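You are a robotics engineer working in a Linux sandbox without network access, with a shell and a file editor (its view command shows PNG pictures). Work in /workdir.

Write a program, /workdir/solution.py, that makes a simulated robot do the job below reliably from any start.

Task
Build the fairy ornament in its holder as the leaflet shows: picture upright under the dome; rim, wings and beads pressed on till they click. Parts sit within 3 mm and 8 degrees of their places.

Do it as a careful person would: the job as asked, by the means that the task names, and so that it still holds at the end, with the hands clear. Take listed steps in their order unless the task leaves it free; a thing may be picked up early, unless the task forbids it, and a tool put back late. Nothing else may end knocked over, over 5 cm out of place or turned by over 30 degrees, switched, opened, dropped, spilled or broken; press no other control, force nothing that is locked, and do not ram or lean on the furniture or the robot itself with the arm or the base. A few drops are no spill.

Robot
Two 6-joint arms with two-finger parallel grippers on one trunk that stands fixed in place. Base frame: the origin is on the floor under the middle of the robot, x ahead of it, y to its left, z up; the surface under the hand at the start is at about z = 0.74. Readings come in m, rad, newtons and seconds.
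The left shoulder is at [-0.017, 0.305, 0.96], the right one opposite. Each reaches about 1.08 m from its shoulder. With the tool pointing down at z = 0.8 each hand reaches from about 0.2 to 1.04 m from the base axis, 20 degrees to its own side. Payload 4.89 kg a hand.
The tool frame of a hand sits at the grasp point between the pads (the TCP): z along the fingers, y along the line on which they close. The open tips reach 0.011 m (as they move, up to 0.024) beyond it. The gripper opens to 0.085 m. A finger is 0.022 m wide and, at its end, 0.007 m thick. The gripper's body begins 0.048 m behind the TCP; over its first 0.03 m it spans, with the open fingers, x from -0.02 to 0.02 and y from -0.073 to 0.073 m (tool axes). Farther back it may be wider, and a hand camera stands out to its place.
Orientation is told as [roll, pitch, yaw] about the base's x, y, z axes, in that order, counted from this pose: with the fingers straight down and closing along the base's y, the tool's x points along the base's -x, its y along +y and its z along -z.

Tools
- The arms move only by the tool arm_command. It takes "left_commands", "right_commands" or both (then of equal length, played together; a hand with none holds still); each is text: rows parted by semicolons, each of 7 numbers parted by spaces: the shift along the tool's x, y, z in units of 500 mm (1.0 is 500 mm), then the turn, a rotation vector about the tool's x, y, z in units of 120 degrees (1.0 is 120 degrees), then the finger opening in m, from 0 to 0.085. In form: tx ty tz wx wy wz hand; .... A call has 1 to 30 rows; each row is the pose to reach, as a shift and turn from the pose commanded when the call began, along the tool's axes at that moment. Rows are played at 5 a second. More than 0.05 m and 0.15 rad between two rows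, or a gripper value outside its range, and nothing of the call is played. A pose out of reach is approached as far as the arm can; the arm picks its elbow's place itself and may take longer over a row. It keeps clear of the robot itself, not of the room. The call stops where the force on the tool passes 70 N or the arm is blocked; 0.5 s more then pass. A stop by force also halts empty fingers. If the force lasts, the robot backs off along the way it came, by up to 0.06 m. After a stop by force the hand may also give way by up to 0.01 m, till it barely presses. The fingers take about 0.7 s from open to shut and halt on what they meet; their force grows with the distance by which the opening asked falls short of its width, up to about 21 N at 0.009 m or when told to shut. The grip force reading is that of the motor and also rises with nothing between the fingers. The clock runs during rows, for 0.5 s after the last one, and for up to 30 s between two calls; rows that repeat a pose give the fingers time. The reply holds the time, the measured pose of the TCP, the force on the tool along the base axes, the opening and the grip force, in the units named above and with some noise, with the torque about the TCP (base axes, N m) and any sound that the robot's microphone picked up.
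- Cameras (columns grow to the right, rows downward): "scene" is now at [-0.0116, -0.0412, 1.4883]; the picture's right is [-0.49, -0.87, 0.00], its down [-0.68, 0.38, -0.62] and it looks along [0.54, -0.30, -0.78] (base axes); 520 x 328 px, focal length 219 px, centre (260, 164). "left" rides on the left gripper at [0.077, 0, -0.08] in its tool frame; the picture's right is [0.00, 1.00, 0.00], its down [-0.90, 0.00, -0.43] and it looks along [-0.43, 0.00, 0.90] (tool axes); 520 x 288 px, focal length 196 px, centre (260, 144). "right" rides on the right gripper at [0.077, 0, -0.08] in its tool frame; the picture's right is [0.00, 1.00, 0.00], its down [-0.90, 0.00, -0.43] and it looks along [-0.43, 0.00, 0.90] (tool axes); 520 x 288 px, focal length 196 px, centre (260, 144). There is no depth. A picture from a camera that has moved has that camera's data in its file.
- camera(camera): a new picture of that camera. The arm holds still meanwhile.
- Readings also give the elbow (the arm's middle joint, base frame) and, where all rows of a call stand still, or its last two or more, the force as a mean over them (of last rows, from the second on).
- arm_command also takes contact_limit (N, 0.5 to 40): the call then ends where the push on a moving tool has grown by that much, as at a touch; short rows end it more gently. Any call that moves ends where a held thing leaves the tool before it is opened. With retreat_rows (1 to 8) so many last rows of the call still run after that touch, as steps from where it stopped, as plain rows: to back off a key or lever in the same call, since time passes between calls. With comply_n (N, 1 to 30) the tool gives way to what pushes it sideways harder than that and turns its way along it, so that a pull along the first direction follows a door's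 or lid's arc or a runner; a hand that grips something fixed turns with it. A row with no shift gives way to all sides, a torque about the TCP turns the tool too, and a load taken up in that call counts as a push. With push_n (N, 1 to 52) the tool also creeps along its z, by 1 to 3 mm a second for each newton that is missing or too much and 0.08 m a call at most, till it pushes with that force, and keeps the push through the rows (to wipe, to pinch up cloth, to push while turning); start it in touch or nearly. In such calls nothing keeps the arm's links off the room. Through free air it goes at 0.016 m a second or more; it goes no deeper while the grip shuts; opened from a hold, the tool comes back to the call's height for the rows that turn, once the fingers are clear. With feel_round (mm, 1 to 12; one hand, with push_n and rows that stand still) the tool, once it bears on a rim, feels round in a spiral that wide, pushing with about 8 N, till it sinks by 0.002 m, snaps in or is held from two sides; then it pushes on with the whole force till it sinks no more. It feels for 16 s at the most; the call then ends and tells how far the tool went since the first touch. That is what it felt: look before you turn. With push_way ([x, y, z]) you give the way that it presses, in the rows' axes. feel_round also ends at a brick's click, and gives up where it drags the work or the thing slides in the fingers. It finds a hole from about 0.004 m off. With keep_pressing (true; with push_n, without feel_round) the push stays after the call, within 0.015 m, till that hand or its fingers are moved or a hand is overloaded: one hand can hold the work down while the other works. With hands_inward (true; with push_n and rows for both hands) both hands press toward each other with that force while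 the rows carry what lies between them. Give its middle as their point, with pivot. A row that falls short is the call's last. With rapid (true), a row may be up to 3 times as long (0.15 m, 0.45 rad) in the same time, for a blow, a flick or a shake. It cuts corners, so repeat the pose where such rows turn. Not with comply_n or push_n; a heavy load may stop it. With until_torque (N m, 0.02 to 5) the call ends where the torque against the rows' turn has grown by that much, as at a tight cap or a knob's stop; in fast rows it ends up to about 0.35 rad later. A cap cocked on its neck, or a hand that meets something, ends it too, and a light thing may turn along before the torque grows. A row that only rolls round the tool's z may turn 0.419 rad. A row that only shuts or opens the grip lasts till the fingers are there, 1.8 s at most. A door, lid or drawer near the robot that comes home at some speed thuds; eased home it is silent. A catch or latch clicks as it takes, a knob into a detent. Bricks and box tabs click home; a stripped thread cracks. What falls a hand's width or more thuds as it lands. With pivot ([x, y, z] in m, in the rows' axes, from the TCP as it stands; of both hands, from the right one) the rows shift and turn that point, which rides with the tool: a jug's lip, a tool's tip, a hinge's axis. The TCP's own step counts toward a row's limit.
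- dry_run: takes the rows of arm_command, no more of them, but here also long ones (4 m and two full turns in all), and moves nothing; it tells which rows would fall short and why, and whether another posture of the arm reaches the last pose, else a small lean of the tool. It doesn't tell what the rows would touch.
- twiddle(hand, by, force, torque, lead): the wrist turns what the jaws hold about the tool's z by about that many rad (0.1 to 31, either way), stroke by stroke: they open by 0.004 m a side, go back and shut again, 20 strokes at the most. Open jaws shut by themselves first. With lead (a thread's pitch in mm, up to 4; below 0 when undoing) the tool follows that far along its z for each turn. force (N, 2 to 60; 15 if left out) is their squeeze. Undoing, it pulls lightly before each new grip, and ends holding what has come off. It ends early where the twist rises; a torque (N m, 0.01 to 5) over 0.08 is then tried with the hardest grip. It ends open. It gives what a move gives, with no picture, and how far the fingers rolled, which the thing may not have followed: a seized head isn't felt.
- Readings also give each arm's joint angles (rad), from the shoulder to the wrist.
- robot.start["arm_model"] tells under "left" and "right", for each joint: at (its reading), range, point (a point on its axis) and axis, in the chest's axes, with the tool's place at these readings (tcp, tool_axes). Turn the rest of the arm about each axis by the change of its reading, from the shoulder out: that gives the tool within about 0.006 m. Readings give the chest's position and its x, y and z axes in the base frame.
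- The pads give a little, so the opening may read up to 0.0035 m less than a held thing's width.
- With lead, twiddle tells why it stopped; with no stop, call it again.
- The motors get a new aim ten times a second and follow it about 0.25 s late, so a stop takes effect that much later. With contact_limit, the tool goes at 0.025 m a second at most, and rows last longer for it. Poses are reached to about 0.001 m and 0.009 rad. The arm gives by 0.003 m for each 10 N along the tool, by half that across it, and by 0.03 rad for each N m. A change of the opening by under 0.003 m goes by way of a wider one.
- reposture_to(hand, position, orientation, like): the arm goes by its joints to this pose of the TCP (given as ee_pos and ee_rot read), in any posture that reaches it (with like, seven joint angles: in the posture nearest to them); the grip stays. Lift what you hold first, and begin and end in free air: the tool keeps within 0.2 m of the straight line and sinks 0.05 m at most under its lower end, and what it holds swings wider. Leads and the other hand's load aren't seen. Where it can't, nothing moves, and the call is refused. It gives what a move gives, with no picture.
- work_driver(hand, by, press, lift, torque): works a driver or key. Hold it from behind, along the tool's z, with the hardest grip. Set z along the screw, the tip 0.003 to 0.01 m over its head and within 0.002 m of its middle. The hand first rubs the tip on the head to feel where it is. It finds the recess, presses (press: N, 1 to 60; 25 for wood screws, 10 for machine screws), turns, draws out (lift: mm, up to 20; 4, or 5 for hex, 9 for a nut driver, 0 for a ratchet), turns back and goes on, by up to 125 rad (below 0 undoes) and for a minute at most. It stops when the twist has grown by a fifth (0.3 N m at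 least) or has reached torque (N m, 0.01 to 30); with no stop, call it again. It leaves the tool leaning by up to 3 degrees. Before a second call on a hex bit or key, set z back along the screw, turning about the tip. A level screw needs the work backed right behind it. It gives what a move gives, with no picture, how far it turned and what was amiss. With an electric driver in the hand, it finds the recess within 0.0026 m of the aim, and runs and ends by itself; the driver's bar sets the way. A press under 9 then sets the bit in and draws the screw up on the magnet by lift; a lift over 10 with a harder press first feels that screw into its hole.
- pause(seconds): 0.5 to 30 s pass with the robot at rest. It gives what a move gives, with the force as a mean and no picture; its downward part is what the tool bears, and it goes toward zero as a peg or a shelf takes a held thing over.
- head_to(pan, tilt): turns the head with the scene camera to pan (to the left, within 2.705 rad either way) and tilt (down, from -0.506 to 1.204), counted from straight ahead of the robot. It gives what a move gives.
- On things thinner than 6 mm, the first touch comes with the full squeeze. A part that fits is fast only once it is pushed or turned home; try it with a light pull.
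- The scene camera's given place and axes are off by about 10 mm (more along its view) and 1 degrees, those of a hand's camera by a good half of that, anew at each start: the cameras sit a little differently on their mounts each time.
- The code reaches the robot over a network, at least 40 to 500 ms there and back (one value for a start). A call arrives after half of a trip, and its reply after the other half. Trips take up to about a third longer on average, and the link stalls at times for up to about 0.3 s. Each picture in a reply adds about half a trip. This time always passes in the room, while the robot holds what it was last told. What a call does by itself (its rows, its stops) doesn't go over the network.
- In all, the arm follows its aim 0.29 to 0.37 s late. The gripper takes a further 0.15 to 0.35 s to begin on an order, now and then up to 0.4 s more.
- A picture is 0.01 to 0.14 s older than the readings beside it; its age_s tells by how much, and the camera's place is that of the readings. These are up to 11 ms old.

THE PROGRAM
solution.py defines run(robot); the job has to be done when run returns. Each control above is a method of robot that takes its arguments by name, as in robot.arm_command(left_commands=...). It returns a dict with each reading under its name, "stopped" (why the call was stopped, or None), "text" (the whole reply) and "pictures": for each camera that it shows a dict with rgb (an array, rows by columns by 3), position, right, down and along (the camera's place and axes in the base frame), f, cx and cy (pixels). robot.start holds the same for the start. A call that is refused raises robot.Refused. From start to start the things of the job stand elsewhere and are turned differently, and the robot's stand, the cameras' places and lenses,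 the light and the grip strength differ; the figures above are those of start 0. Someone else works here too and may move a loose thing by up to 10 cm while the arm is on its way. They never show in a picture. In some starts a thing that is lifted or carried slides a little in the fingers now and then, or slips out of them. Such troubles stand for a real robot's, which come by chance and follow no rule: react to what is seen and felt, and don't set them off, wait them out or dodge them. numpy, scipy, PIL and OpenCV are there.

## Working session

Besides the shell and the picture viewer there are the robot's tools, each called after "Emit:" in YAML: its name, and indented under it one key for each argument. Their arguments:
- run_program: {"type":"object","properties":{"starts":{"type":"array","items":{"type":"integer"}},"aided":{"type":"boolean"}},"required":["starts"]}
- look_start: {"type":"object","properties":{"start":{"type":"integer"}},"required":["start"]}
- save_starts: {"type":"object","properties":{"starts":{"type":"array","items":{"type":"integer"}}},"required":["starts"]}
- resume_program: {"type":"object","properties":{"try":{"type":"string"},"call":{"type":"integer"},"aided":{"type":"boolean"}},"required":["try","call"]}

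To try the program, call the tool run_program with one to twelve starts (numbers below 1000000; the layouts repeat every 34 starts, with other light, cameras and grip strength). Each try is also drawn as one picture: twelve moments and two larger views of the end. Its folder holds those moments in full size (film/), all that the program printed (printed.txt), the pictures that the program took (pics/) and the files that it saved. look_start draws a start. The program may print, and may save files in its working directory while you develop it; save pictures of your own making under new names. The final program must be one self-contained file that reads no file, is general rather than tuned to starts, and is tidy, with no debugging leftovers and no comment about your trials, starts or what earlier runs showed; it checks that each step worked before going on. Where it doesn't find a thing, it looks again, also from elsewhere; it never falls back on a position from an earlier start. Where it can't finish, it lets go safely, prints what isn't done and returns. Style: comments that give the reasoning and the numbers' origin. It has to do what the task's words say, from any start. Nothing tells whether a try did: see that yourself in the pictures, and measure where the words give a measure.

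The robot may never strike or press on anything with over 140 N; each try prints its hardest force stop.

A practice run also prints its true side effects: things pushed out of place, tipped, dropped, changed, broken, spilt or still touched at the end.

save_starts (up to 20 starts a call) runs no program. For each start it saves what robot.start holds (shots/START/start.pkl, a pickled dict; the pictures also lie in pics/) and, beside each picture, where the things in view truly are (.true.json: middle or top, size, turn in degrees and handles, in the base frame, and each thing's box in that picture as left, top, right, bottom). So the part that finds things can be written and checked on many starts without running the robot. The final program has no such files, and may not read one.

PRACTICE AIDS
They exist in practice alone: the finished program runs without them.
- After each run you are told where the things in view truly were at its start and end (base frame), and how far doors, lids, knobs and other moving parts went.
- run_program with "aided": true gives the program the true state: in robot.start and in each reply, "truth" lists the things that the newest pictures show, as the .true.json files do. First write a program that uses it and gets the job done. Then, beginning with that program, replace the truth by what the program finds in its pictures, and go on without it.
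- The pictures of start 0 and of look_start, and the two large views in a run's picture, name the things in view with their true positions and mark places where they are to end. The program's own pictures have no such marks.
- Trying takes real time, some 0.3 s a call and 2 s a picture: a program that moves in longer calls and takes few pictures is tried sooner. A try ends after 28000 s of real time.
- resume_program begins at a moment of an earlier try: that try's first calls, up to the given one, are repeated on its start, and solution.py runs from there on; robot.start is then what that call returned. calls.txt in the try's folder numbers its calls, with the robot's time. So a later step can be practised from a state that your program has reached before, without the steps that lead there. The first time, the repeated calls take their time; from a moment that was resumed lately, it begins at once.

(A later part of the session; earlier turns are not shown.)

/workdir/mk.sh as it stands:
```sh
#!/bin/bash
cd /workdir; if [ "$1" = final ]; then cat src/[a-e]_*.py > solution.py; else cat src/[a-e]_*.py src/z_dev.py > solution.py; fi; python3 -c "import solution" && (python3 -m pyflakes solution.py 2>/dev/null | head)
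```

```bash
cd /workdir && grep -h has_turned runs/026_start145/dev.txt | awk '{print $2}' | tr '\n' ' '; ./mk.sh final && rm -rf src_027 && cp -r src src_027 && cp solution.py final_027.py; grep -nE "open\(|pickle|truth|import " solution.py; grep -niE "#.*\b(start|trial|try|tries|run|earlier)s?\b" solution.py; tail -48 solution.py; md5sum solution.py
```

```text
True False True False True False True False 14:import collections
15:import copy
16:import itertools
18:import cv2
19:import numpy as np
20:from scipy import ndimage
21:from scipy.optimize import least_squares
22:from scipy.spatial import ConvexHull, distance_matrix
23:from scipy.spatial.transform import Rotation
108:# From robot.start["arm_model"]: the right arm's first joint, the wrist's three offsets, the
                    self.press_on()
                    self.check_seated(part)
                    return
                self.lay_down(plan.goal)
                if not to_seat:
                    return
            except Trouble as trouble:
                print(trouble)
                self.disturbed.add(part.name)
                self.recover()
        raise Trouble('giving up on the %s' % part.name)

    def build(self):
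        self.park_left_arm()
        self.measure_holder(self.find_holder())
        self.note_parts()
        while self.to_do:
            part = self.to_do[0]
            # The wings stand out over the table, so what lies there is moved away first.
            for other in self.to_do[1:]:
                lying = self.lying.get(other.name)
                if lying is not None and self.bench.overhangs(part, other, lying):
                    self.handle(other, to_seat=False)
            self.handle(part, to_seat=True)
            solids = part.solids_at(self.bench.seat(part))
            self.bench.add(solids)
            self.bench.steel += solids if part.like_steel else []
            self.done.append(self.to_do.pop(0))
            self.lying.pop(part.name)
            print('the %s is in place' % part.name)
            for _ in range(3):
                if self.hand.popped:
                    self.press_again()

    def withdraw(self):
        aim = self.hand.aim
        self.hand.move(pose(*aim[:2], max(aim[2], STATED_TABLE + 0.2), aim[3]))


def run(robot):
    job = Job(robot)
    for step in (job.build, job.recover, job.withdraw):
        try:
            step()
        except Exception as trouble:    # whatever went wrong, the hand still has to get clear
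            print(trouble)
    if job.to_do:
        print('not done: ' + ', '.join(part.name for part in job.to_do))
bc4e686669aab2c2440c55ed81dfea1d  solution.py
```

Emit:
run_program:
  starts: [255,256,257,258,259,261,264,266,269,239,241,249]

```text
start 255: the program ran to its end; ended at 602 s after 295 calls; force stops 0; side effects: none; picture: runs/027_start255/film.png
truly, at the start (base frame, m): dusted clay oval middle [0.731, -0.211, 0.761], turned -63.0 degrees; glass dome middle [0.628, -0.435, 0.746], turned -45.0 degrees; brass rim middle [0.54, -0.32, 0.747], turned -22.0 degrees; purple wing middle [0.552, -0.501, 0.746], turned -95.0 degrees; pink wing middle [0.649, -0.334, 0.746], turned -94.0 degrees; green wing middle [0.597, -0.687, 0.746], turned 96.0 degrees; yellow wing middle [0.685, -0.565, 0.746], turned -106.0 degrees; pearl bead middle [0.832, -0.464, 0.747], turned -141.0 degrees; pearl bead middle [0.659, -0.488, 0.747], turned 76.0 degrees; pearl bead middle [0.863, -0.553, 0.747], turned -113.0 degrees; picket fence middle [0.7, -0.005, 0.757], turned -85.0 degrees; drying rest middle [0.722, -0.176, 0.749], turned -75.0 degrees; window wall middle [0.702, 0.095, 0.771], turned -93.0 degrees; picket fence middle [0.76, -0.005, 0.757], turned -94.0 degrees; window wall middle [0.772, 0.095, 0.771], turned -84.0 degrees; signpost middle [0.834, 0.016, 0.765], turned -100.0 degrees
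truly, at the end (base frame, m): dusted clay oval middle [0.759, -0.371, 0.764], turned -90.0 degrees; glass dome middle [0.759, -0.37, 0.773], turned -90.0 degrees; brass rim middle [0.76, -0.37, 0.768], turned -92.0 degrees; purple wing middle [0.794, -0.436, 0.767], turned -90.0 degrees; pink wing middle [0.794, -0.304, 0.767], turned -89.0 degrees; green wing middle [0.726, -0.425, 0.767], turned -90.0 degrees; yellow wing middle [0.726, -0.315, 0.767], turned -91.0 degrees; pearl bead middle [0.807, -0.37, 0.768], turned -141.0 degrees; pearl bead middle [0.713, -0.37, 0.768], turned 69.0 degrees; pearl bead middle [0.691, -0.37, 0.768], turned -113.0 degrees; ornament back middle [0.758, -0.37, 0.764], turned -90.0 degrees; drying rest middle [0.722, -0.176, 0.749], turned -75.0 degrees; leaflet middle [1.027, -0.473, 0.873], turned -85.0 degrees; picket fence middle [0.7, -0.005, 0.757], turned -85.0 degrees; picket fence middle [0.76, -0.005, 0.757], turned -94.0 degrees; signpost middle [0.834, 0.016, 0.765], turned -100.0 degrees
the oval is in place
the dome is in place
the rim is in place
the pink wing is in place
the purple wing isn't where it was a moment ago
the purple wing is in place
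the yellow wing is in place
the green wing is in place
the top bead is in place
the upper tail bead is in place
the lower tail bead is in place

start 256: the program ran to its end; ended at 626 s after 318 calls; force stops 0; side effects: none; picture: runs/027_start256/film.png
truly, at the start (base frame, m): dusted clay oval middle [0.808, -0.146, 0.761], turned -72.0 degrees; glass dome middle [0.886, -0.177, 0.746], turned -7.0 degrees; brass rim middle [0.946, -0.053, 0.747], turned -131.0 degrees; purple wing middle [0.763, -0.706, 0.746], turned 40.0 degrees; pink wing middle [0.619, -0.259, 0.746], turned 8.0 degrees; green wing middle [0.955, -0.332, 0.746], turned 95.0 degrees; yellow wing middle [0.662, -0.414, 0.746], turned 125.0 degrees; pearl bead middle [0.941, -0.473, 0.747], turned 142.0 degrees; pearl bead middle [0.648, -0.322, 0.747], turned 87.0 degrees; pearl bead middle [0.723, -0.209, 0.747], turned 34.0 degrees; ornament back middle [0.809, -0.32, 0.764], turned -90.0 degrees; picket fence middle [0.75, 0.045, 0.757], turned -85.0 degrees; window wall middle [0.752, 0.145, 0.771], turned -93.0 degrees
truly, at the end (base frame, m): dusted clay oval middle [0.809, -0.32, 0.764], turned -90.0 degrees; glass dome middle [0.81, -0.32, 0.773], turned -90.0 degrees; brass rim middle [0.81, -0.32, 0.768], turned -89.0 degrees; purple wing middle [0.844, -0.386, 0.767], turned -91.0 degrees; pink wing middle [0.844, -0.254, 0.767], turned -89.0 degrees; green wing middle [0.776, -0.375, 0.767], turned -90.0 degrees; yellow wing middle [0.776, -0.265, 0.767], turned -91.0 degrees; pearl bead middle [0.763, -0.32, 0.768], turned 135.0 degrees; pearl bead middle [0.741, -0.32, 0.768], turned 93.0 degrees; pearl bead middle [0.857, -0.32, 0.768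], turned 39.0 degrees; ornament back middle [0.808, -0.32, 0.764], turned -90.0 degrees; drying rest middle [0.804, -0.109, 0.749], turned -84.0 degrees; leaflet middle [1.113, -0.309, 0.873], turned -88.0 degrees; picket fence middle [0.75, 0.045, 0.757], turned -85.0 degrees; picket fence middle [0.81, 0.045, 0.757], turned -94.0 degrees; signpost middle [0.884, 0.066, 0.765], turned -100.0 degrees
the oval is in place
the dome is in place
the rim is in place
the pink wing is in place
the purple wing slipped out of the fingers
the purple wing is in place
the yellow wing is in place
the green wing is in place
the top bead is in place
the upper tail bead is in place
the lower tail bead is in place

start 257: the program ran to its end; ended at 616 s after 300 calls; force stops 0; side effects: none; picture: runs/027_start257/film.png
truly, at the start (base frame, m): dusted clay oval middle [0.652, -0.186, 0.761], turned -96.0 degrees; glass dome middle [0.648, -0.059, 0.746], turned 117.0 degrees; brass rim middle [0.559, -0.228, 0.747], turned -85.0 degrees; purple wing middle [0.677, -0.542, 0.746], turned -140.0 degrees; pink wing middle [0.763, -0.052, 0.746], turned 109.0 degrees; green wing middle [0.602, -0.454, 0.746], turned -135.0 degrees; yellow wing middle [0.766, -0.216, 0.746], turned -111.0 degrees; pearl bead middle [0.746, -0.397, 0.747], turned -10.0 degrees; pearl bead middle [0.768, -0.584, 0.747], turned -10.0 degrees; pearl bead middle [0.453, -0.522, 0.747], turned 47.0 degrees; picket fence middle [0.6, 0.045, 0.757], turned -85.0 degrees; window wall middle [0.602, 0.145, 0.771], turned -93.0 degrees; ornament back middle [0.659, -0.32, 0.764], turned -90.0 degrees; picket fence middle [0.66, 0.045, 0.757], turned -94.0 degrees; window wall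 middle [0.672, 0.145, 0.771], turned -84.0 degrees; drying rest middle [0.663, -0.151, 0.749], turned -108.0 degrees
truly, at the end (base frame, m): dusted clay oval middle [0.659, -0.32, 0.764], turned -90.0 degrees; glass dome middle [0.66, -0.32, 0.773], turned 91.0 degrees; brass rim middle [0.66, -0.32, 0.768], turned -89.0 degrees; purple wing middle [0.694, -0.386, 0.767], turned -91.0 degrees; pink wing middle [0.693, -0.254, 0.767], turned -89.0 degrees; green wing middle [0.626, -0.376, 0.767], turned -90.0 degrees; yellow wing middle [0.626, -0.265, 0.767], turned -90.0 degrees; pearl bead middle [0.707, -0.32, 0.768], turned 21.0 degrees; pearl bead middle [0.613, -0.32, 0.768], turned -4.0 degrees; pearl bead middle [0.591, -0.321, 0.768], turned 44.0 degrees; ornament back middle [0.658, -0.32, 0.764], turned -90.0 degrees; drying rest middle [0.663, -0.151, 0.749], turned -108.0 degrees; leaflet middle [0.948, -0.421, 0.873], turned -91.0 degrees; picket fence middle [0.6, 0.045, 0.757], turned -85.0 degrees; picket fence middle [0.66, 0.045, 0.757], turned -94.0 degrees; plain wall middle [0.602, 0.24, 0.771], turned -86.0 degrees
the oval is in place
the dome is in place
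the rim is in place
the pink wing is in place
the purple wing is in place
the yellow wing is in place
the green wing is in place
the top bead is in place
the upper tail bead is in place
the lower tail bead is in place

start 258: the program ran to its end; ended at 700 s after 350 calls; force stops 0; side effects: none; picture: runs/027_start258/film.png
truly, at the start (base frame, m): dusted clay oval middle [0.779, -0.18, 0.761], turned -95.0 degrees; glass dome middle [0.684, -0.23, 0.746], turned -88.0 degrees; brass rim middle [0.909, -0.138, 0.747], turned 137.0 degrees; purple wing middle [0.883, -0.528, 0.746], turned -64.0 degrees; pink wing middle [0.912, -0.252, 0.746], turned 45.0 degrees; green wing middle [0.934, -0.352, 0.746], turned 93.0 degrees; yellow wing middle [0.654, -0.529, 0.746], turned -103.0 degrees; pearl bead middle [0.961, -0.514, 0.747], turned 134.0 degrees; pearl bead middle [0.969, -0.474, 0.747], turned 145.0 degrees; pearl bead middle [0.671, -0.447, 0.747], turned -89.0 degrees; window wall middle [0.752, 0.095, 0.771], turned -93.0 degrees; picket fence middle [0.75, -0.005, 0.757], turned -85.0 degrees; plain wall middle [0.752, 0.19, 0.771], turned -86.0 degrees; picket fence middle [0.81, -0.005, 0.757], turned -94.0 degrees; window wall middle [0.822, 0.095, 0.771], turned -84.0 degrees; drying rest middle [0.79, -0.145, 0.749], turned -107.0 degrees
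truly, at the end (base frame, m): dusted clay oval middle [0.809, -0.37, 0.764], turned -90.0 degrees; glass dome middle [0.81, -0.37, 0.773], turned -90.0 degrees; brass rim middle [0.81, -0.37, 0.768], turned 91.0 degrees; purple wing middle [0.844, -0.436, 0.767], turned -91.0 degrees; pink wing middle [0.844, -0.305, 0.767], turned -90.0 degrees; green wing middle [0.776, -0.425, 0.767], turned -90.0 degrees; yellow wing middle [0.777, -0.315, 0.767], turned -91.0 degrees; pearl bead middle [0.763, -0.37, 0.768], turned 117.0 degrees; pearl bead middle [0.741, -0.37, 0.768], turned 150.0 degrees; pearl bead middle [0.857, -0.37, 0.768], turned -88.0 degrees; ornament back middle [0.809, -0.37, 0.764], turned -90.0 degrees; drying rest middle [0.79, -0.145, 0.749], turned -107.0 degrees; leaflet middle [1.114, -0.417, 0.873], turned -89.0 degrees; picket fence middle [0.75, -0.005, 0.757], turned -85.0 degrees; picket fence middle [0.81, -0.005, 0.757], turned -94.0 degrees; signpost middle [0.884, 0.016, 0.765], turned -100.0 degrees
the oval is in place
the dome didn't go home
the dome is in place
the rim is in place
the pink wing is in place
the purple wing is in place
the yellow wing is in place
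the green wing is in place
the top bead is in place
the upper tail bead is in place
the lower tail bead is in place

start 259: the program ran to its end; ended at 630 s after 313 calls; force stops 0; side effects: none; picture: runs/027_start259/film.png
truly, at the start (base frame, m): dusted clay oval middle [0.763, -0.176, 0.761], turned -87.0 degrees; glass dome middle [0.984, -0.215, 0.746], turned -121.0 degrees; brass rim middle [0.708, -0.282, 0.747], turned 49.0 degrees; purple wing middle [0.986, -0.351, 0.746], turned -139.0 degrees; pink wing middle [0.876, -0.138, 0.746], turned 81.0 degrees; green wing middle [0.795, -0.408, 0.746], turned 179.0 degrees; yellow wing middle [0.641, -0.574, 0.746], turned -6.0 degrees; pearl bead middle [0.919, -0.435, 0.747], turned -95.0 degrees; pearl bead middle [0.837, -0.635, 0.747], turned 143.0 degrees; pearl bead middle [0.816, -0.59, 0.747], turned -49.0 degrees; drying rest middle [0.769, -0.139, 0.749], turned -99.0 degrees; picket fence middle [0.8, 0.045, 0.757], turned -85.0 degrees; window wall middle [0.802, 0.145, 0.771], turned -93.0 degrees; picket fence middle [0.86, 0.045, 0.757], turned -94.0 degrees; window wall middle [0.872, 0.145, 0.771], turned -84.0 degrees; plain wall middle [0.802, 0.24, 0.771], turned -86.0 degrees
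truly, at the end (base frame, m): dusted clay oval middle [0.859, -0.32, 0.764], turned -90.0 degrees; glass dome middle [0.859, -0.32, 0.773], turned 89.0 degrees; brass rim middle [0.86, -0.32, 0.768], turned 90.0 degrees; purple wing middle [0.893, -0.386, 0.767], turned -91.0 degrees; pink wing middle [0.894, -0.254, 0.767], turned -89.0 degrees; green wing middle [0.826, -0.375, 0.767], turned -90.0 degrees; yellow wing middle [0.826, -0.264, 0.767], turned -91.0 degrees; pearl bead middle [0.813, -0.32, 0.768], turned -92.0 degrees; pearl bead middle [0.907, -0.32, 0.768], turned 168.0 degrees; pearl bead middle [0.791, -0.32, 0.768], turned -52.0 degrees; ornament back middle [0.858, -0.32, 0.764], turned -90.0 degrees; drying rest middle [0.769, -0.139, 0.749], turned -99.0 degrees; leaflet middle [1.146, -0.25, 0.873], turned -89.0 degrees; picket fence middle [0.8, 0.045, 0.757], turned -85.0 degrees; picket fence middle [0.86, 0.045, 0.757], turned -94.0 degrees; signpost middle [0.934, 0.066, 0.765], turned -100.0 degrees
the oval is in place
the dome is in place
the rim is in place
the pink wing is in place
the purple wing is in place
the yellow wing is in place
the green wing is in place
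the top bead is in place
the upper tail bead is in place
the lower tail bead is in place

start 261: the program ran to its end; ended at 528 s after 267 calls; force stops 0; side effects: none; picture: runs/027_start261/film.png
truly, at the start (base frame, m): dusted clay oval middle [0.649, -0.133, 0.761], turned -84.0 degrees; glass dome middle [0.792, -0.237, 0.758], turned -165.0 degrees; brass rim middle [0.745, -0.066, 0.747], turned 106.0 degrees; purple wing middle [0.505, -0.345, 0.746], turned 25.0 degrees; pink wing middle [0.776, -0.256, 0.746], turned 84.0 degrees; green wing middle [0.507, -0.172, 0.746], turned 102.0 degrees; yellow wing middle [0.665, -0.544, 0.746], turned -132.0 degrees; pearl bead middle [0.839, -0.35, 0.747], turned -152.0 degrees; pearl bead middle [0.513, -0.511, 0.747], turned -8.0 degrees; pearl bead middle [0.711, -0.455, 0.747], turned -180.0 degrees; picket fence middle [0.6, 0.045, 0.757], turned -85.0 degrees; picket fence middle [0.66, 0.045, 0.757], turned -94.0 degrees; window wall middle [0.602, 0.145, 0.771], turned -93.0 degrees; window wall middle [0.672, 0.145, 0.771], turned -84.0 degrees; drying rest middle [0.653, -0.097, 0.749], turned -96.0 degrees; signpost middle [0.734, 0.066, 0.765], turned -100.0 degrees
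truly, at the end (base frame, m): dusted clay oval middle [0.66, -0.321, 0.764], turned -90.0 degrees; glass dome middle [0.66, -0.32, 0.773], turned -90.0 degrees; brass rim middle [0.66, -0.32, 0.768], turned 90.0 degrees; purple wing middle [0.694, -0.386, 0.767], turned -92.0 degrees; pink wing middle [0.694, -0.254, 0.767], turned -89.0 degrees; green wing middle [0.626, -0.375, 0.767], turned -90.0 degrees; yellow wing middle [0.626, -0.265, 0.767], turned -91.0 degrees; pearl bead middle [0.707, -0.32, 0.768], turned -145.0 degrees; pearl bead middle [0.591, -0.32, 0.768], turned -6.0 degrees; pearl bead middle [0.613, -0.32, 0.768], turned 179.0 degrees; ornament back middle [0.659, -0.32, 0.764], turned -90.0 degrees; drying rest middle [0.653, -0.097, 0.749], turned -96.0 degrees; leaflet middle [0.966, -0.326, 0.873], turned -91.0 degrees; picket fence middle [0.6, 0.045, 0.757], turned -85.0 degrees; picket fence middle [0.66, 0.045, 0.757], turned -94.0 degrees; plain wall middle [0.602, 0.24, 0.771], turned -86.0 degrees
the oval is in place
the dome is in place
the rim is in place
the pink wing is in place
the purple wing is in place
the yellow wing is in place
the green wing is in place
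the top bead is in place
the upper tail bead is in place
the lower tail bead is in place

start 264: the program ran to its end; ended at 581 s after 293 calls; force stops 0; side effects: none; picture: runs/027_start264/film.png
truly, at the start (base frame, m): dusted clay oval middle [0.795, -0.113, 0.761], turned -58.0 degrees; glass dome middle [0.835, -0.208, 0.746], turned -170.0 degrees; brass rim middle [0.891, -0.217, 0.747], turned -164.0 degrees; purple wing middle [0.662, -0.195, 0.746], turned -144.0 degrees; pink wing middle [0.891, -0.06, 0.746], turned 116.0 degrees; green wing middle [0.667, -0.409, 0.746], turned -133.0 degrees; yellow wing middle [0.93, -0.441, 0.746], turned -8.0 degrees; pearl bead middle [0.78, -0.464, 0.747], turned -108.0 degrees; pearl bead middle [0.852, -0.521, 0.747], turned 18.0 degrees; pearl bead middle [0.854, -0.636, 0.747], turned -170.0 degrees; window wall middle [0.752, 0.145, 0.771], turned -93.0 degrees; picket fence middle [0.75, 0.045, 0.757], turned -85.0 degrees; ornament back middle [0.809, -0.32, 0.764], turned -90.0 degrees; plain wall middle [0.752, 0.24, 0.771], turned -86.0 degrees; picket fence middle [0.81, 0.045, 0.757], turned -94.0 degrees; window wall middle [0.822, 0.145, 0.771], turned -84.0 degrees
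truly, at the end (base frame, m): dusted clay oval middle [0.81, -0.321, 0.764], turned -90.0 degrees; glass dome middle [0.809, -0.32, 0.773], turned -90.0 degrees; brass rim middle [0.81, -0.32, 0.768], turned -90.0 degrees; purple wing middle [0.844, -0.386, 0.767], turned -90.0 degrees; pink wing middle [0.844, -0.254, 0.767], turned -90.0 degrees; green wing middle [0.776, -0.376, 0.767], turned -89.0 degrees; yellow wing middle [0.776, -0.265, 0.767], turned -91.0 degrees; pearl bead middle [0.763, -0.32, 0.768], turned -112.0 degrees; pearl bead middle [0.741, -0.32, 0.768], turned 20.0 degrees; pearl bead middle [0.857, -0.32, 0.768], turned -172.0 degrees; ornament back middle [0.808, -0.32, 0.764], turned -90.0 degrees; drying rest middle [0.782, -0.079, 0.749], turned -70.0 degrees; leaflet middle [1.119, -0.32, 0.873], turned -90.0 degrees; picket fence middle [0.75, 0.045, 0.757], turned -85.0 degrees; picket fence middle [0.81, 0.045, 0.757], turned -94.0 degrees; signpost middle [0.884, 0.066, 0.765], turned -100.0 degrees
the oval is in place
the dome is in place
the rim is in place
the pink wing is in place
the purple wing is in place
the yellow wing is in place
the green wing is in place
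the top bead is in place
the upper tail bead is in place
the lower tail bead is in place

start 266: the program ran to its end; ended at 802 s after 405 calls; force stops 0; side effects: none; picture: runs/027_start266/film.png
truly, at the start (base frame, m): dusted clay oval middle [0.708, -0.173, 0.761], turned -72.0 degrees; glass dome middle [0.585, -0.119, 0.746], turned 16.0 degrees; brass rim middle [0.905, -0.07, 0.747], turned -86.0 degrees; purple wing middle [0.564, -0.309, 0.746], turned 22.0 degrees; pink wing middle [0.837, -0.293, 0.746], turned -107.0 degrees; green wing middle [0.474, -0.284, 0.746], turned -49.0 degrees; yellow wing middle [0.8, -0.467, 0.746], turned -167.0 degrees; pearl bead middle [0.636, -0.416, 0.747], turned -58.0 degrees; pearl bead middle [0.864, -0.489, 0.747], turned -168.0 degrees; pearl bead middle [0.586, -0.668, 0.747], turned 92.0 degrees; picket fence middle [0.65, 0.045, 0.757], turned -85.0 degrees; picket fence middle [0.71, 0.045, 0.757], turned -94.0 degrees; window wall middle [0.652, 0.145, 0.771], turned -93.0 degrees; drying rest middle [0.704, -0.136, 0.749], turned -84.0 degrees; window wall middle [0.722, 0.145, 0.771], turned -84.0 degrees; signpost middle [0.784, 0.066, 0.765], turned -100.0 degrees
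truly, at the end (base frame, m): dusted clay oval middle [0.709, -0.32, 0.764], turned -89.0 degrees; glass dome middle [0.71, -0.319, 0.773], turned 90.0 degrees; brass rim middle [0.71, -0.32, 0.768], turned -90.0 degrees; purple wing middle [0.744, -0.386, 0.767], turned -91.0 degrees; pink wing middle [0.744, -0.254, 0.767], turned -90.0 degrees; green wing middle [0.676, -0.375, 0.767], turned -91.0 degrees; yellow wing middle [0.676, -0.264, 0.767], turned -91.0 degrees; pearl bead middle [0.663, -0.32, 0.768], turned -61.0 degrees; pearl bead middle [0.641, -0.32, 0.768], turned -171.0 degrees; pearl bead middle [0.757, -0.32, 0.768], turned 97.0 degrees; ornament back middle [0.708, -0.32, 0.764], turned -90.0 degrees; drying rest middle [0.704, -0.136, 0.749], turned -84.0 degrees; leaflet middle [0.996, -0.411, 0.873], turned -93.0 degrees; picket fence middle [0.65, 0.045, 0.757], turned -85.0 degrees; picket fence middle [0.71, 0.045, 0.757], turned -94.0 degrees; signpost middle [0.784, 0.066, 0.765], turned -100.0 degrees
the oval is in place
the dome didn't go home
the dome didn't go home
the dome is in place
the rim is in place
the pink wing is in place
the purple wing is in place
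the yellow wing is in place
the green wing is in place
the top bead is in place
the upper tail bead is in place
the lower tail bead is in place

start 269: the program ran to its end; ended at 692 s after 335 calls; force stops 0; side effects: none; picture: runs/027_start269/film.png
truly, at the start (base frame, m): dusted clay oval middle [0.624, -0.24, 0.761], turned -65.0 degrees; glass dome middle [0.952, -0.001, 0.761], turned 155.0 degrees; brass rim middle [0.926, 0.004, 0.747], turned -112.0 degrees; purple wing middle [0.888, -0.583, 0.746], turned -7.0 degrees; pink wing middle [0.804, -0.035, 0.746], turned -101.0 degrees; green wing middle [0.728, -0.533, 0.746], turned 52.0 degrees; yellow wing middle [0.631, -0.351, 0.746], turned 127.0 degrees; pearl bead middle [0.668, -0.514, 0.747], turned 175.0 degrees; pearl bead middle [0.644, -0.64, 0.747], turned 34.0 degrees; pearl bead middle [0.916, -0.329, 0.747], turned 120.0 degrees; window wall middle [0.702, 0.145, 0.771], turned -93.0 degrees; picket fence middle [0.7, 0.045, 0.757], turned -85.0 degrees; picket fence middle [0.76, 0.045, 0.757], turned -94.0 degrees; window wall middle [0.772, 0.145, 0.771], turned -84.0 degrees; plain wall middle [0.702, 0.24, 0.771], turned -86.0 degrees; ornament back middle [0.759, -0.32, 0.764], turned -90.0 degrees
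truly, at the end (base frame, m): dusted clay oval middle [0.76, -0.32, 0.764], turned -91.0 degrees; glass dome middle [0.759, -0.32, 0.773], turned 90.0 degrees; brass rim middle [0.76, -0.32, 0.768], turned -90.0 degrees; purple wing middle [0.793, -0.386, 0.767], turned -91.0 degrees; pink wing middle [0.794, -0.254, 0.767], turned -89.0 degrees; green wing middle [0.726, -0.375, 0.767], turned -90.0 degrees; yellow wing middle [0.726, -0.265, 0.767], turned -91.0 degrees; pearl bead middle [0.691, -0.32, 0.768], turned 175.0 degrees; pearl bead middle [0.807, -0.32, 0.768], turned 37.0 degrees; pearl bead middle [0.713, -0.32, 0.768], turned 125.0 degrees; ornament back middle [0.758, -0.32, 0.764], turned -90.0 degrees; drying rest middle [0.616, -0.204, 0.749], turned -77.0 degrees; leaflet middle [1.062, -0.323, 0.873], turned -92.0 degrees; picket fence middle [0.7, 0.045, 0.757], turned -85.0 degrees; picket fence middle [0.76, 0.045, 0.757], turned -94.0 degrees
the oval is in place
the dome is in place
the rim is in place
the pink wing is in place
the purple wing is in place
the yellow wing is in place
the green wing is in place
the top bead is in place
the upper tail bead is in place
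the lower tail bead is in place

start 239: the program ran to its end; ended at 574 s after 293 calls; force stops 0; side effects: none; picture: runs/027_start239/film.png
truly, at the start (base frame, m): dusted clay oval middle [0.732, -0.19, 0.761], turned -85.0 degrees; brass rim middle [0.842, -0.084, 0.747], turned 56.0 degrees; purple wing middle [0.828, -0.222, 0.746], turned 92.0 degrees; pink wing middle [0.577, -0.216, 0.746], turned 57.0 degrees; green wing middle [0.583, -0.324, 0.746], turned -49.0 degrees; yellow wing middle [0.784, -0.521, 0.746], turned -32.0 degrees; pearl bead middle [0.874, -0.285, 0.747], turned -59.0 degrees; pearl bead middle [0.849, -0.43, 0.747], turned -50.0 degrees; pearl bead middle [0.685, -0.561, 0.747], turned 75.0 degrees; picket fence middle [0.7, 0.045, 0.757], turned -85.0 degrees; window wall middle [0.702, 0.145, 0.771], turned -93.0 degrees; picket fence middle [0.76, 0.045, 0.757], turned -94.0 degrees; window wall middle [0.772, 0.145, 0.771], turned -84.0 degrees; plain wall middle [0.702, 0.24, 0.771], turned -86.0 degrees; ornament back middle [0.759, -0.32, 0.764], turned -90.0 degrees; signpost middle [0.834, 0.066, 0.765], turned -100.0 degrees
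truly, at the end (base frame, m): dusted clay oval middle [0.76, -0.32, 0.764], turned -91.0 degrees; glass dome middle [0.76, -0.319, 0.773], turned 90.0 degrees; brass rim middle [0.76, -0.32, 0.768], turned 90.0 degrees; purple wing middle [0.794, -0.386, 0.767], turned -91.0 degrees; pink wing middle [0.794, -0.254, 0.767], turned -89.0 degrees; green wing middle [0.726, -0.375, 0.767], turned -90.0 degrees; yellow wing middle [0.727, -0.264, 0.767], turned -91.0 degrees; pearl bead middle [0.713, -0.32, 0.768], turned -63.0 degrees; pearl bead middle [0.807, -0.32, 0.768], turned -43.0 degrees; pearl bead middle [0.691, -0.32, 0.768], turned 81.0 degrees; ornament back middle [0.759, -0.32, 0.764], turned -90.0 degrees; drying rest middle [0.737, -0.154, 0.749], turned -97.0 degrees; leaflet middle [1.066, -0.337, 0.873], turned -90.0 degrees; picket fence middle [0.7, 0.045, 0.757], turned -85.0 degrees; picket fence middle [0.76, 0.045, 0.757], turned -94.0 degrees; signpost middle [0.834, 0.066, 0.765], turned -100.0 degrees
the oval is in place
the dome is in place
the rim is in place
the pink wing is in place
the purple wing is in place
the yellow wing is in place
the green wing is in place
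the top bead is in place
the upper tail bead is in place
the lower tail bead is in place

start 241: the program ran to its end; ended at 852 s after 349 calls; force stops 0; side effects: none; picture: runs/027_start241/film.png
truly, at the start (base frame, m): dusted clay oval middle [0.685, -0.154, 0.761], turned -69.0 degrees; glass dome middle [0.852, -0.053, 0.746], turned -166.0 degrees; brass rim middle [0.813, -0.193, 0.747], turned 9.0 degrees; purple wing middle [0.583, -0.481, 0.746], turned 158.0 degrees; pink wing middle [0.615, -0.375, 0.746], turned -48.0 degrees; green wing middle [0.628, -0.563, 0.746], turned -132.0 degrees; yellow wing middle [0.855, -0.436, 0.746], turned 141.0 degrees; pearl bead middle [0.915, -0.501, 0.747], turned 104.0 degrees; pearl bead middle [0.919, -0.541, 0.747], turned -131.0 degrees; pearl bead middle [0.775, -0.435, 0.747], turned 116.0 degrees; drying rest middle [0.68, -0.117, 0.749], turned -81.0 degrees; picket fence middle [0.7, 0.045, 0.757], turned -85.0 degrees; window wall middle [0.702, 0.145, 0.771], turned -93.0 degrees; picket fence middle [0.76, 0.045, 0.757], turned -94.0 degrees; window wall middle [0.772, 0.145, 0.771], turned -84.0 degrees; signpost middle [0.834, 0.066, 0.765], turned -100.0 degrees
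truly, at the end (base frame, m): dusted clay oval middle [0.759, -0.321, 0.764], turned -91.0 degrees; glass dome middle [0.76, -0.32, 0.773], turned -89.0 degrees; brass rim middle [0.76, -0.32, 0.768], turned 89.0 degrees; purple wing middle [0.794, -0.386, 0.767], turned -91.0 degrees; pink wing middle [0.794, -0.254, 0.767], turned -89.0 degrees; green wing middle [0.726, -0.375, 0.767], turned -89.0 degrees; yellow wing middle [0.726, -0.265, 0.767], turned -91.0 degrees; pearl bead middle [0.691, -0.32, 0.768], turned 105.0 degrees; pearl bead middle [0.713, -0.32, 0.768], turned -68.0 degrees; pearl bead middle [0.807, -0.32, 0.768], turned 47.0 degrees; ornament back middle [0.758, -0.32, 0.764], turned -90.0 degrees; drying rest middle [0.68, -0.117, 0.749], turned -81.0 degrees; leaflet middle [1.066, -0.236, 0.873], turned -92.0 degrees; picket fence middle [0.7, 0.045, 0.757], turned -85.0 degrees; picket fence middle [0.76, 0.045, 0.757], turned -94.0 degrees
the oval is in place
the dome is in place
the rim is in place
the pink wing is in place
the purple wing slipped out of the fingers
the purple wing is in place
the yellow wing is in place
the green wing is in place
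the top bead is in place
the upper tail bead is in place
the lower tail bead is in place

start 249: the program ran to its end; ended at 726 s after 311 calls; force stops 0; side effects: none; picture: runs/027_start249/film.png
truly, at the start (base frame, m): dusted clay oval middle [0.697, -0.144, 0.761], turned -85.0 degrees; glass dome middle [0.799, -0.121, 0.746], turned 51.0 degrees; brass rim middle [0.868, -0.454, 0.747], turned 8.0 degrees; purple wing middle [0.598, -0.18, 0.746], turned 81.0 degrees; pink wing middle [0.833, -0.014, 0.746], turned 122.0 degrees; green wing middle [0.622, -0.388, 0.746], turned 74.0 degrees; yellow wing middle [0.66, -0.551, 0.746], turned -58.0 degrees; pearl bead middle [0.751, -0.507, 0.747], turned 38.0 degrees; pearl bead middle [0.717, -0.414, 0.747], turned 87.0 degrees; drying rest middle [0.701, -0.108, 0.749], turned -97.0 degrees; picket fence middle [0.7, 0.045, 0.757], turned -85.0 degrees; window wall middle [0.702, 0.145, 0.771], turned -93.0 degrees; picket fence middle [0.76, 0.045, 0.757], turned -94.0 degrees; window wall middle [0.772, 0.145, 0.771], turned -84.0 degrees; plain wall middle [0.702, 0.24, 0.771], turned -86.0 degrees
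truly, at the end (base frame, m): dusted clay oval middle [0.759, -0.32, 0.764], turned -91.0 degrees; glass dome middle [0.759, -0.321, 0.773], turned 89.0 degrees; brass rim middle [0.76, -0.32, 0.768], turned 90.0 degrees; purple wing middle [0.793, -0.386, 0.767], turned -91.0 degrees; pink wing middle [0.794, -0.254, 0.767], turned -89.0 degrees; green wing middle [0.726, -0.375, 0.767], turned -91.0 degrees; yellow wing middle [0.726, -0.264, 0.767], turned -91.0 degrees; pearl bead middle [0.691, -0.32, 0.768], turned 29.0 degrees; pearl bead middle [0.807, -0.32, 0.768], turned -149.0 degrees; pearl bead middle [0.713, -0.32, 0.768], turned 85.0 degrees; ornament back middle [0.758, -0.32, 0.764], turned -90.0 degrees; drying rest middle [0.701, -0.108, 0.749], turned -97.0 degrees; leaflet middle [1.053, -0.218, 0.873], turned -87.0 degrees; picket fence middle [0.7, 0.045, 0.757], turned -85.0 degrees; picket fence middle [0.76, 0.045, 0.757], turned -94.0 degrees; signpost middle [0.834, 0.066, 0.765], turned -100.0 degrees
the oval is in place
the dome is in place
the rim is in place
the pink wing is in place
the purple wing is in place
the yellow wing is in place
the green wing is in place
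the top bead is in place
the upper tail bead is in place
the lower tail bead isn't where it was a moment ago
the lower tail bead is in place
```

```bash
cd /workdir && md5sum solution.py final_027.py && wc -l solution.py && ls runs | tail -15 && grep -n -i -E "open\(|pickle|truth|imwrite|\.save\(|start [0-9]|trial|debug" solution.py | head
```

```text
bc4e686669aab2c2440c55ed81dfea1d  solution.py
bc4e686669aab2c2440c55ed81dfea1d  final_027.py
1807 solution.py
025_start219
025_start220
026_start145
027_start239
027_start241
027_start249
027_start255
027_start256
027_start257
027_start258
027_start259
027_start261
027_start264
027_start266
027_start269
```

View /workdir/runs/027_start266/film.png

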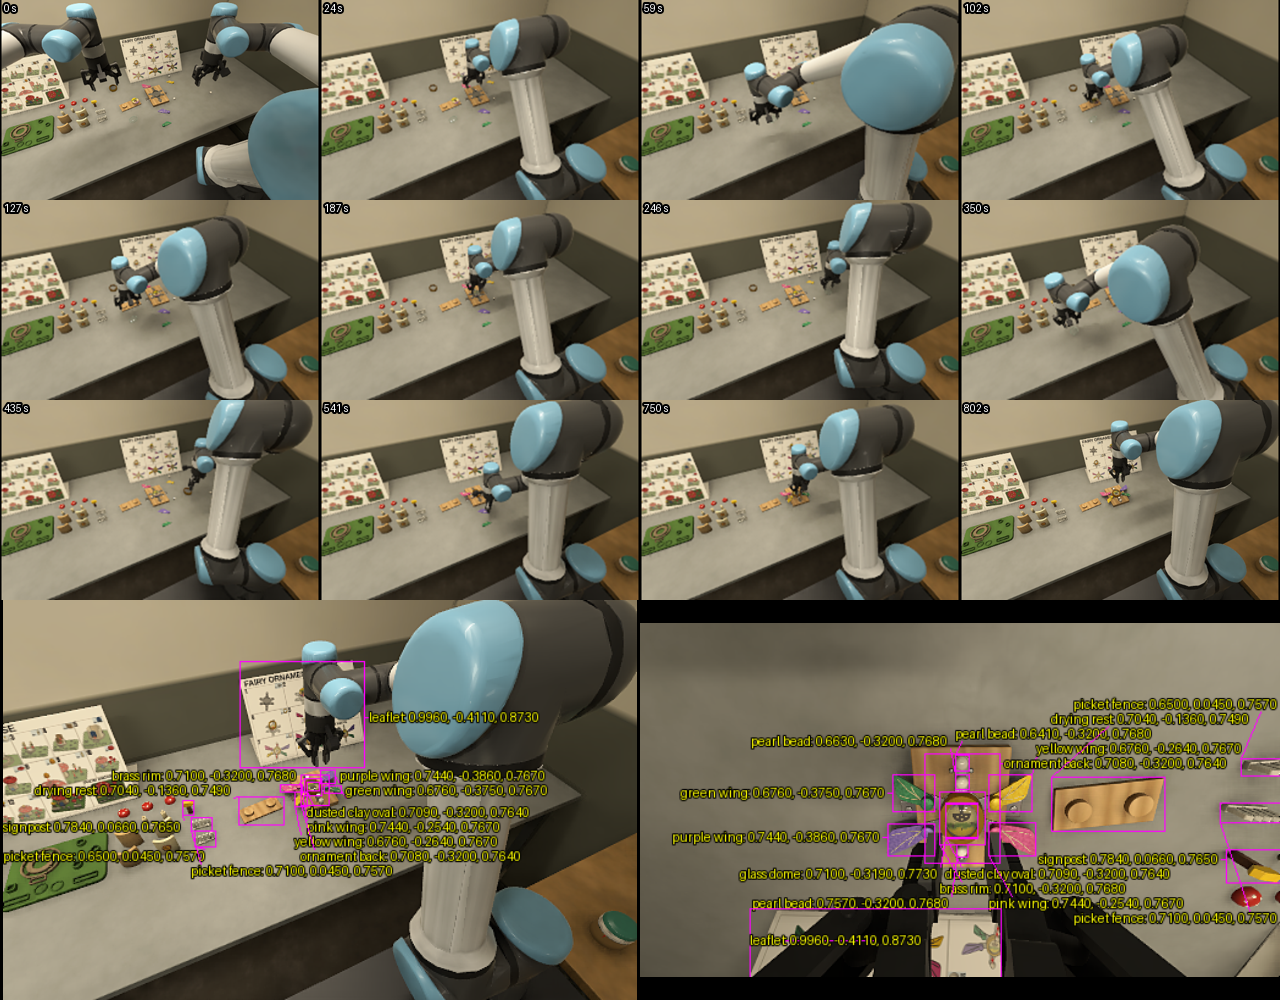

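```bash
cd /workdir && for d in runs/027_start*; do echo "== $d"; cat $d/printed.txt | cut -c1-200; done
```

```text
== runs/027_start239
the oval is in place
the dome is in place
the rim is in place
the pink wing is in place
the purple wing is in place
the yellow wing is in place
the green wing is in place
the top bead is in place
the upper tail bead is in place
the lower tail bead is in place
== runs/027_start241
the oval is in place
the dome is in place
the rim is in place
the pink wing is in place
the purple wing slipped out of the fingers
the purple wing is in place
the yellow wing is in place
the green wing is in place
the top bead is in place
the upper tail bead is in place
the lower tail bead is in place
== runs/027_start249
the oval is in place
the dome is in place
the rim is in place
the pink wing is in place
the purple wing is in place
the yellow wing is in place
the green wing is in place
the top bead is in place
the upper tail bead is in place
the lower tail bead isn't where it was a moment ago
the lower tail bead is in place
== runs/027_start255
the oval is in place
the dome is in place
the rim is in place
the pink wing is in place
the purple wing isn't where it was a moment ago
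the purple wing is in place
the yellow wing is in place
the green wing is in place
the top bead is in place
the upper tail bead is in place
the lower tail bead is in place
== runs/027_start256
the oval is in place
the dome is in place
the rim is in place
the pink wing is in place
the purple wing slipped out of the fingers
the purple wing is in place
the yellow wing is in place
the green wing is in place
the top bead is in place
the upper tail bead is in place
the lower tail bead is in place
== runs/027_start257
the oval is in place
the dome is in place
the rim is in place
the pink wing is in place
the purple wing is in place
the yellow wing is in place
the green wing is in place
the top bead is in place
the upper tail bead is in place
the lower tail bead is in place
== runs/027_start258
the oval is in place
the dome didn't go home
the dome is in place
the rim is in place
the pink wing is in place
the purple wing is in place
the yellow wing is in place
the green wing is in place
the top bead is in place
the upper tail bead is in place
the lower tail bead is in place
== runs/027_start259
the oval is in place
the dome is in place
the rim is in place
the pink wing is in place
the purple wing is in place
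the yellow wing is in place
the green wing is in place
the top bead is in place
the upper tail bead is in place
the lower tail bead is in place
== runs/027_start261
the oval is in place
the dome is in place
the rim is in place
the pink wing is in place
the purple wing is in place
the yellow wing is in place
the green wing is in place
the top bead is in place
the upper tail bead is in place
the lower tail bead is in place
== runs/027_start264
the oval is in place
the dome is in place
the rim is in place
the pink wing is in place
the purple wing is in place
the yellow wing is in place
the green wing is in place
the top bead is in place
the upper tail bead is in place
the lower tail bead is in place
== runs/027_start266
the oval is in place
the dome didn't go home
the dome didn't go home
the dome is in place
the rim is in place
the pink wing is in place
the purple wing is in place
the yellow wing is in place
the green wing is in place
the top bead is in place
the upper tail bead is in place
the lower tail bead is in place
== runs/027_start269
the oval is in place
the dome is in place
the rim is in place
the pink wing is in place
the purple wing is in place
the yellow wing is in place
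the green wing is in place
the top bead is in place
the upper tail bead is in place
the lower tail bead is in place
```

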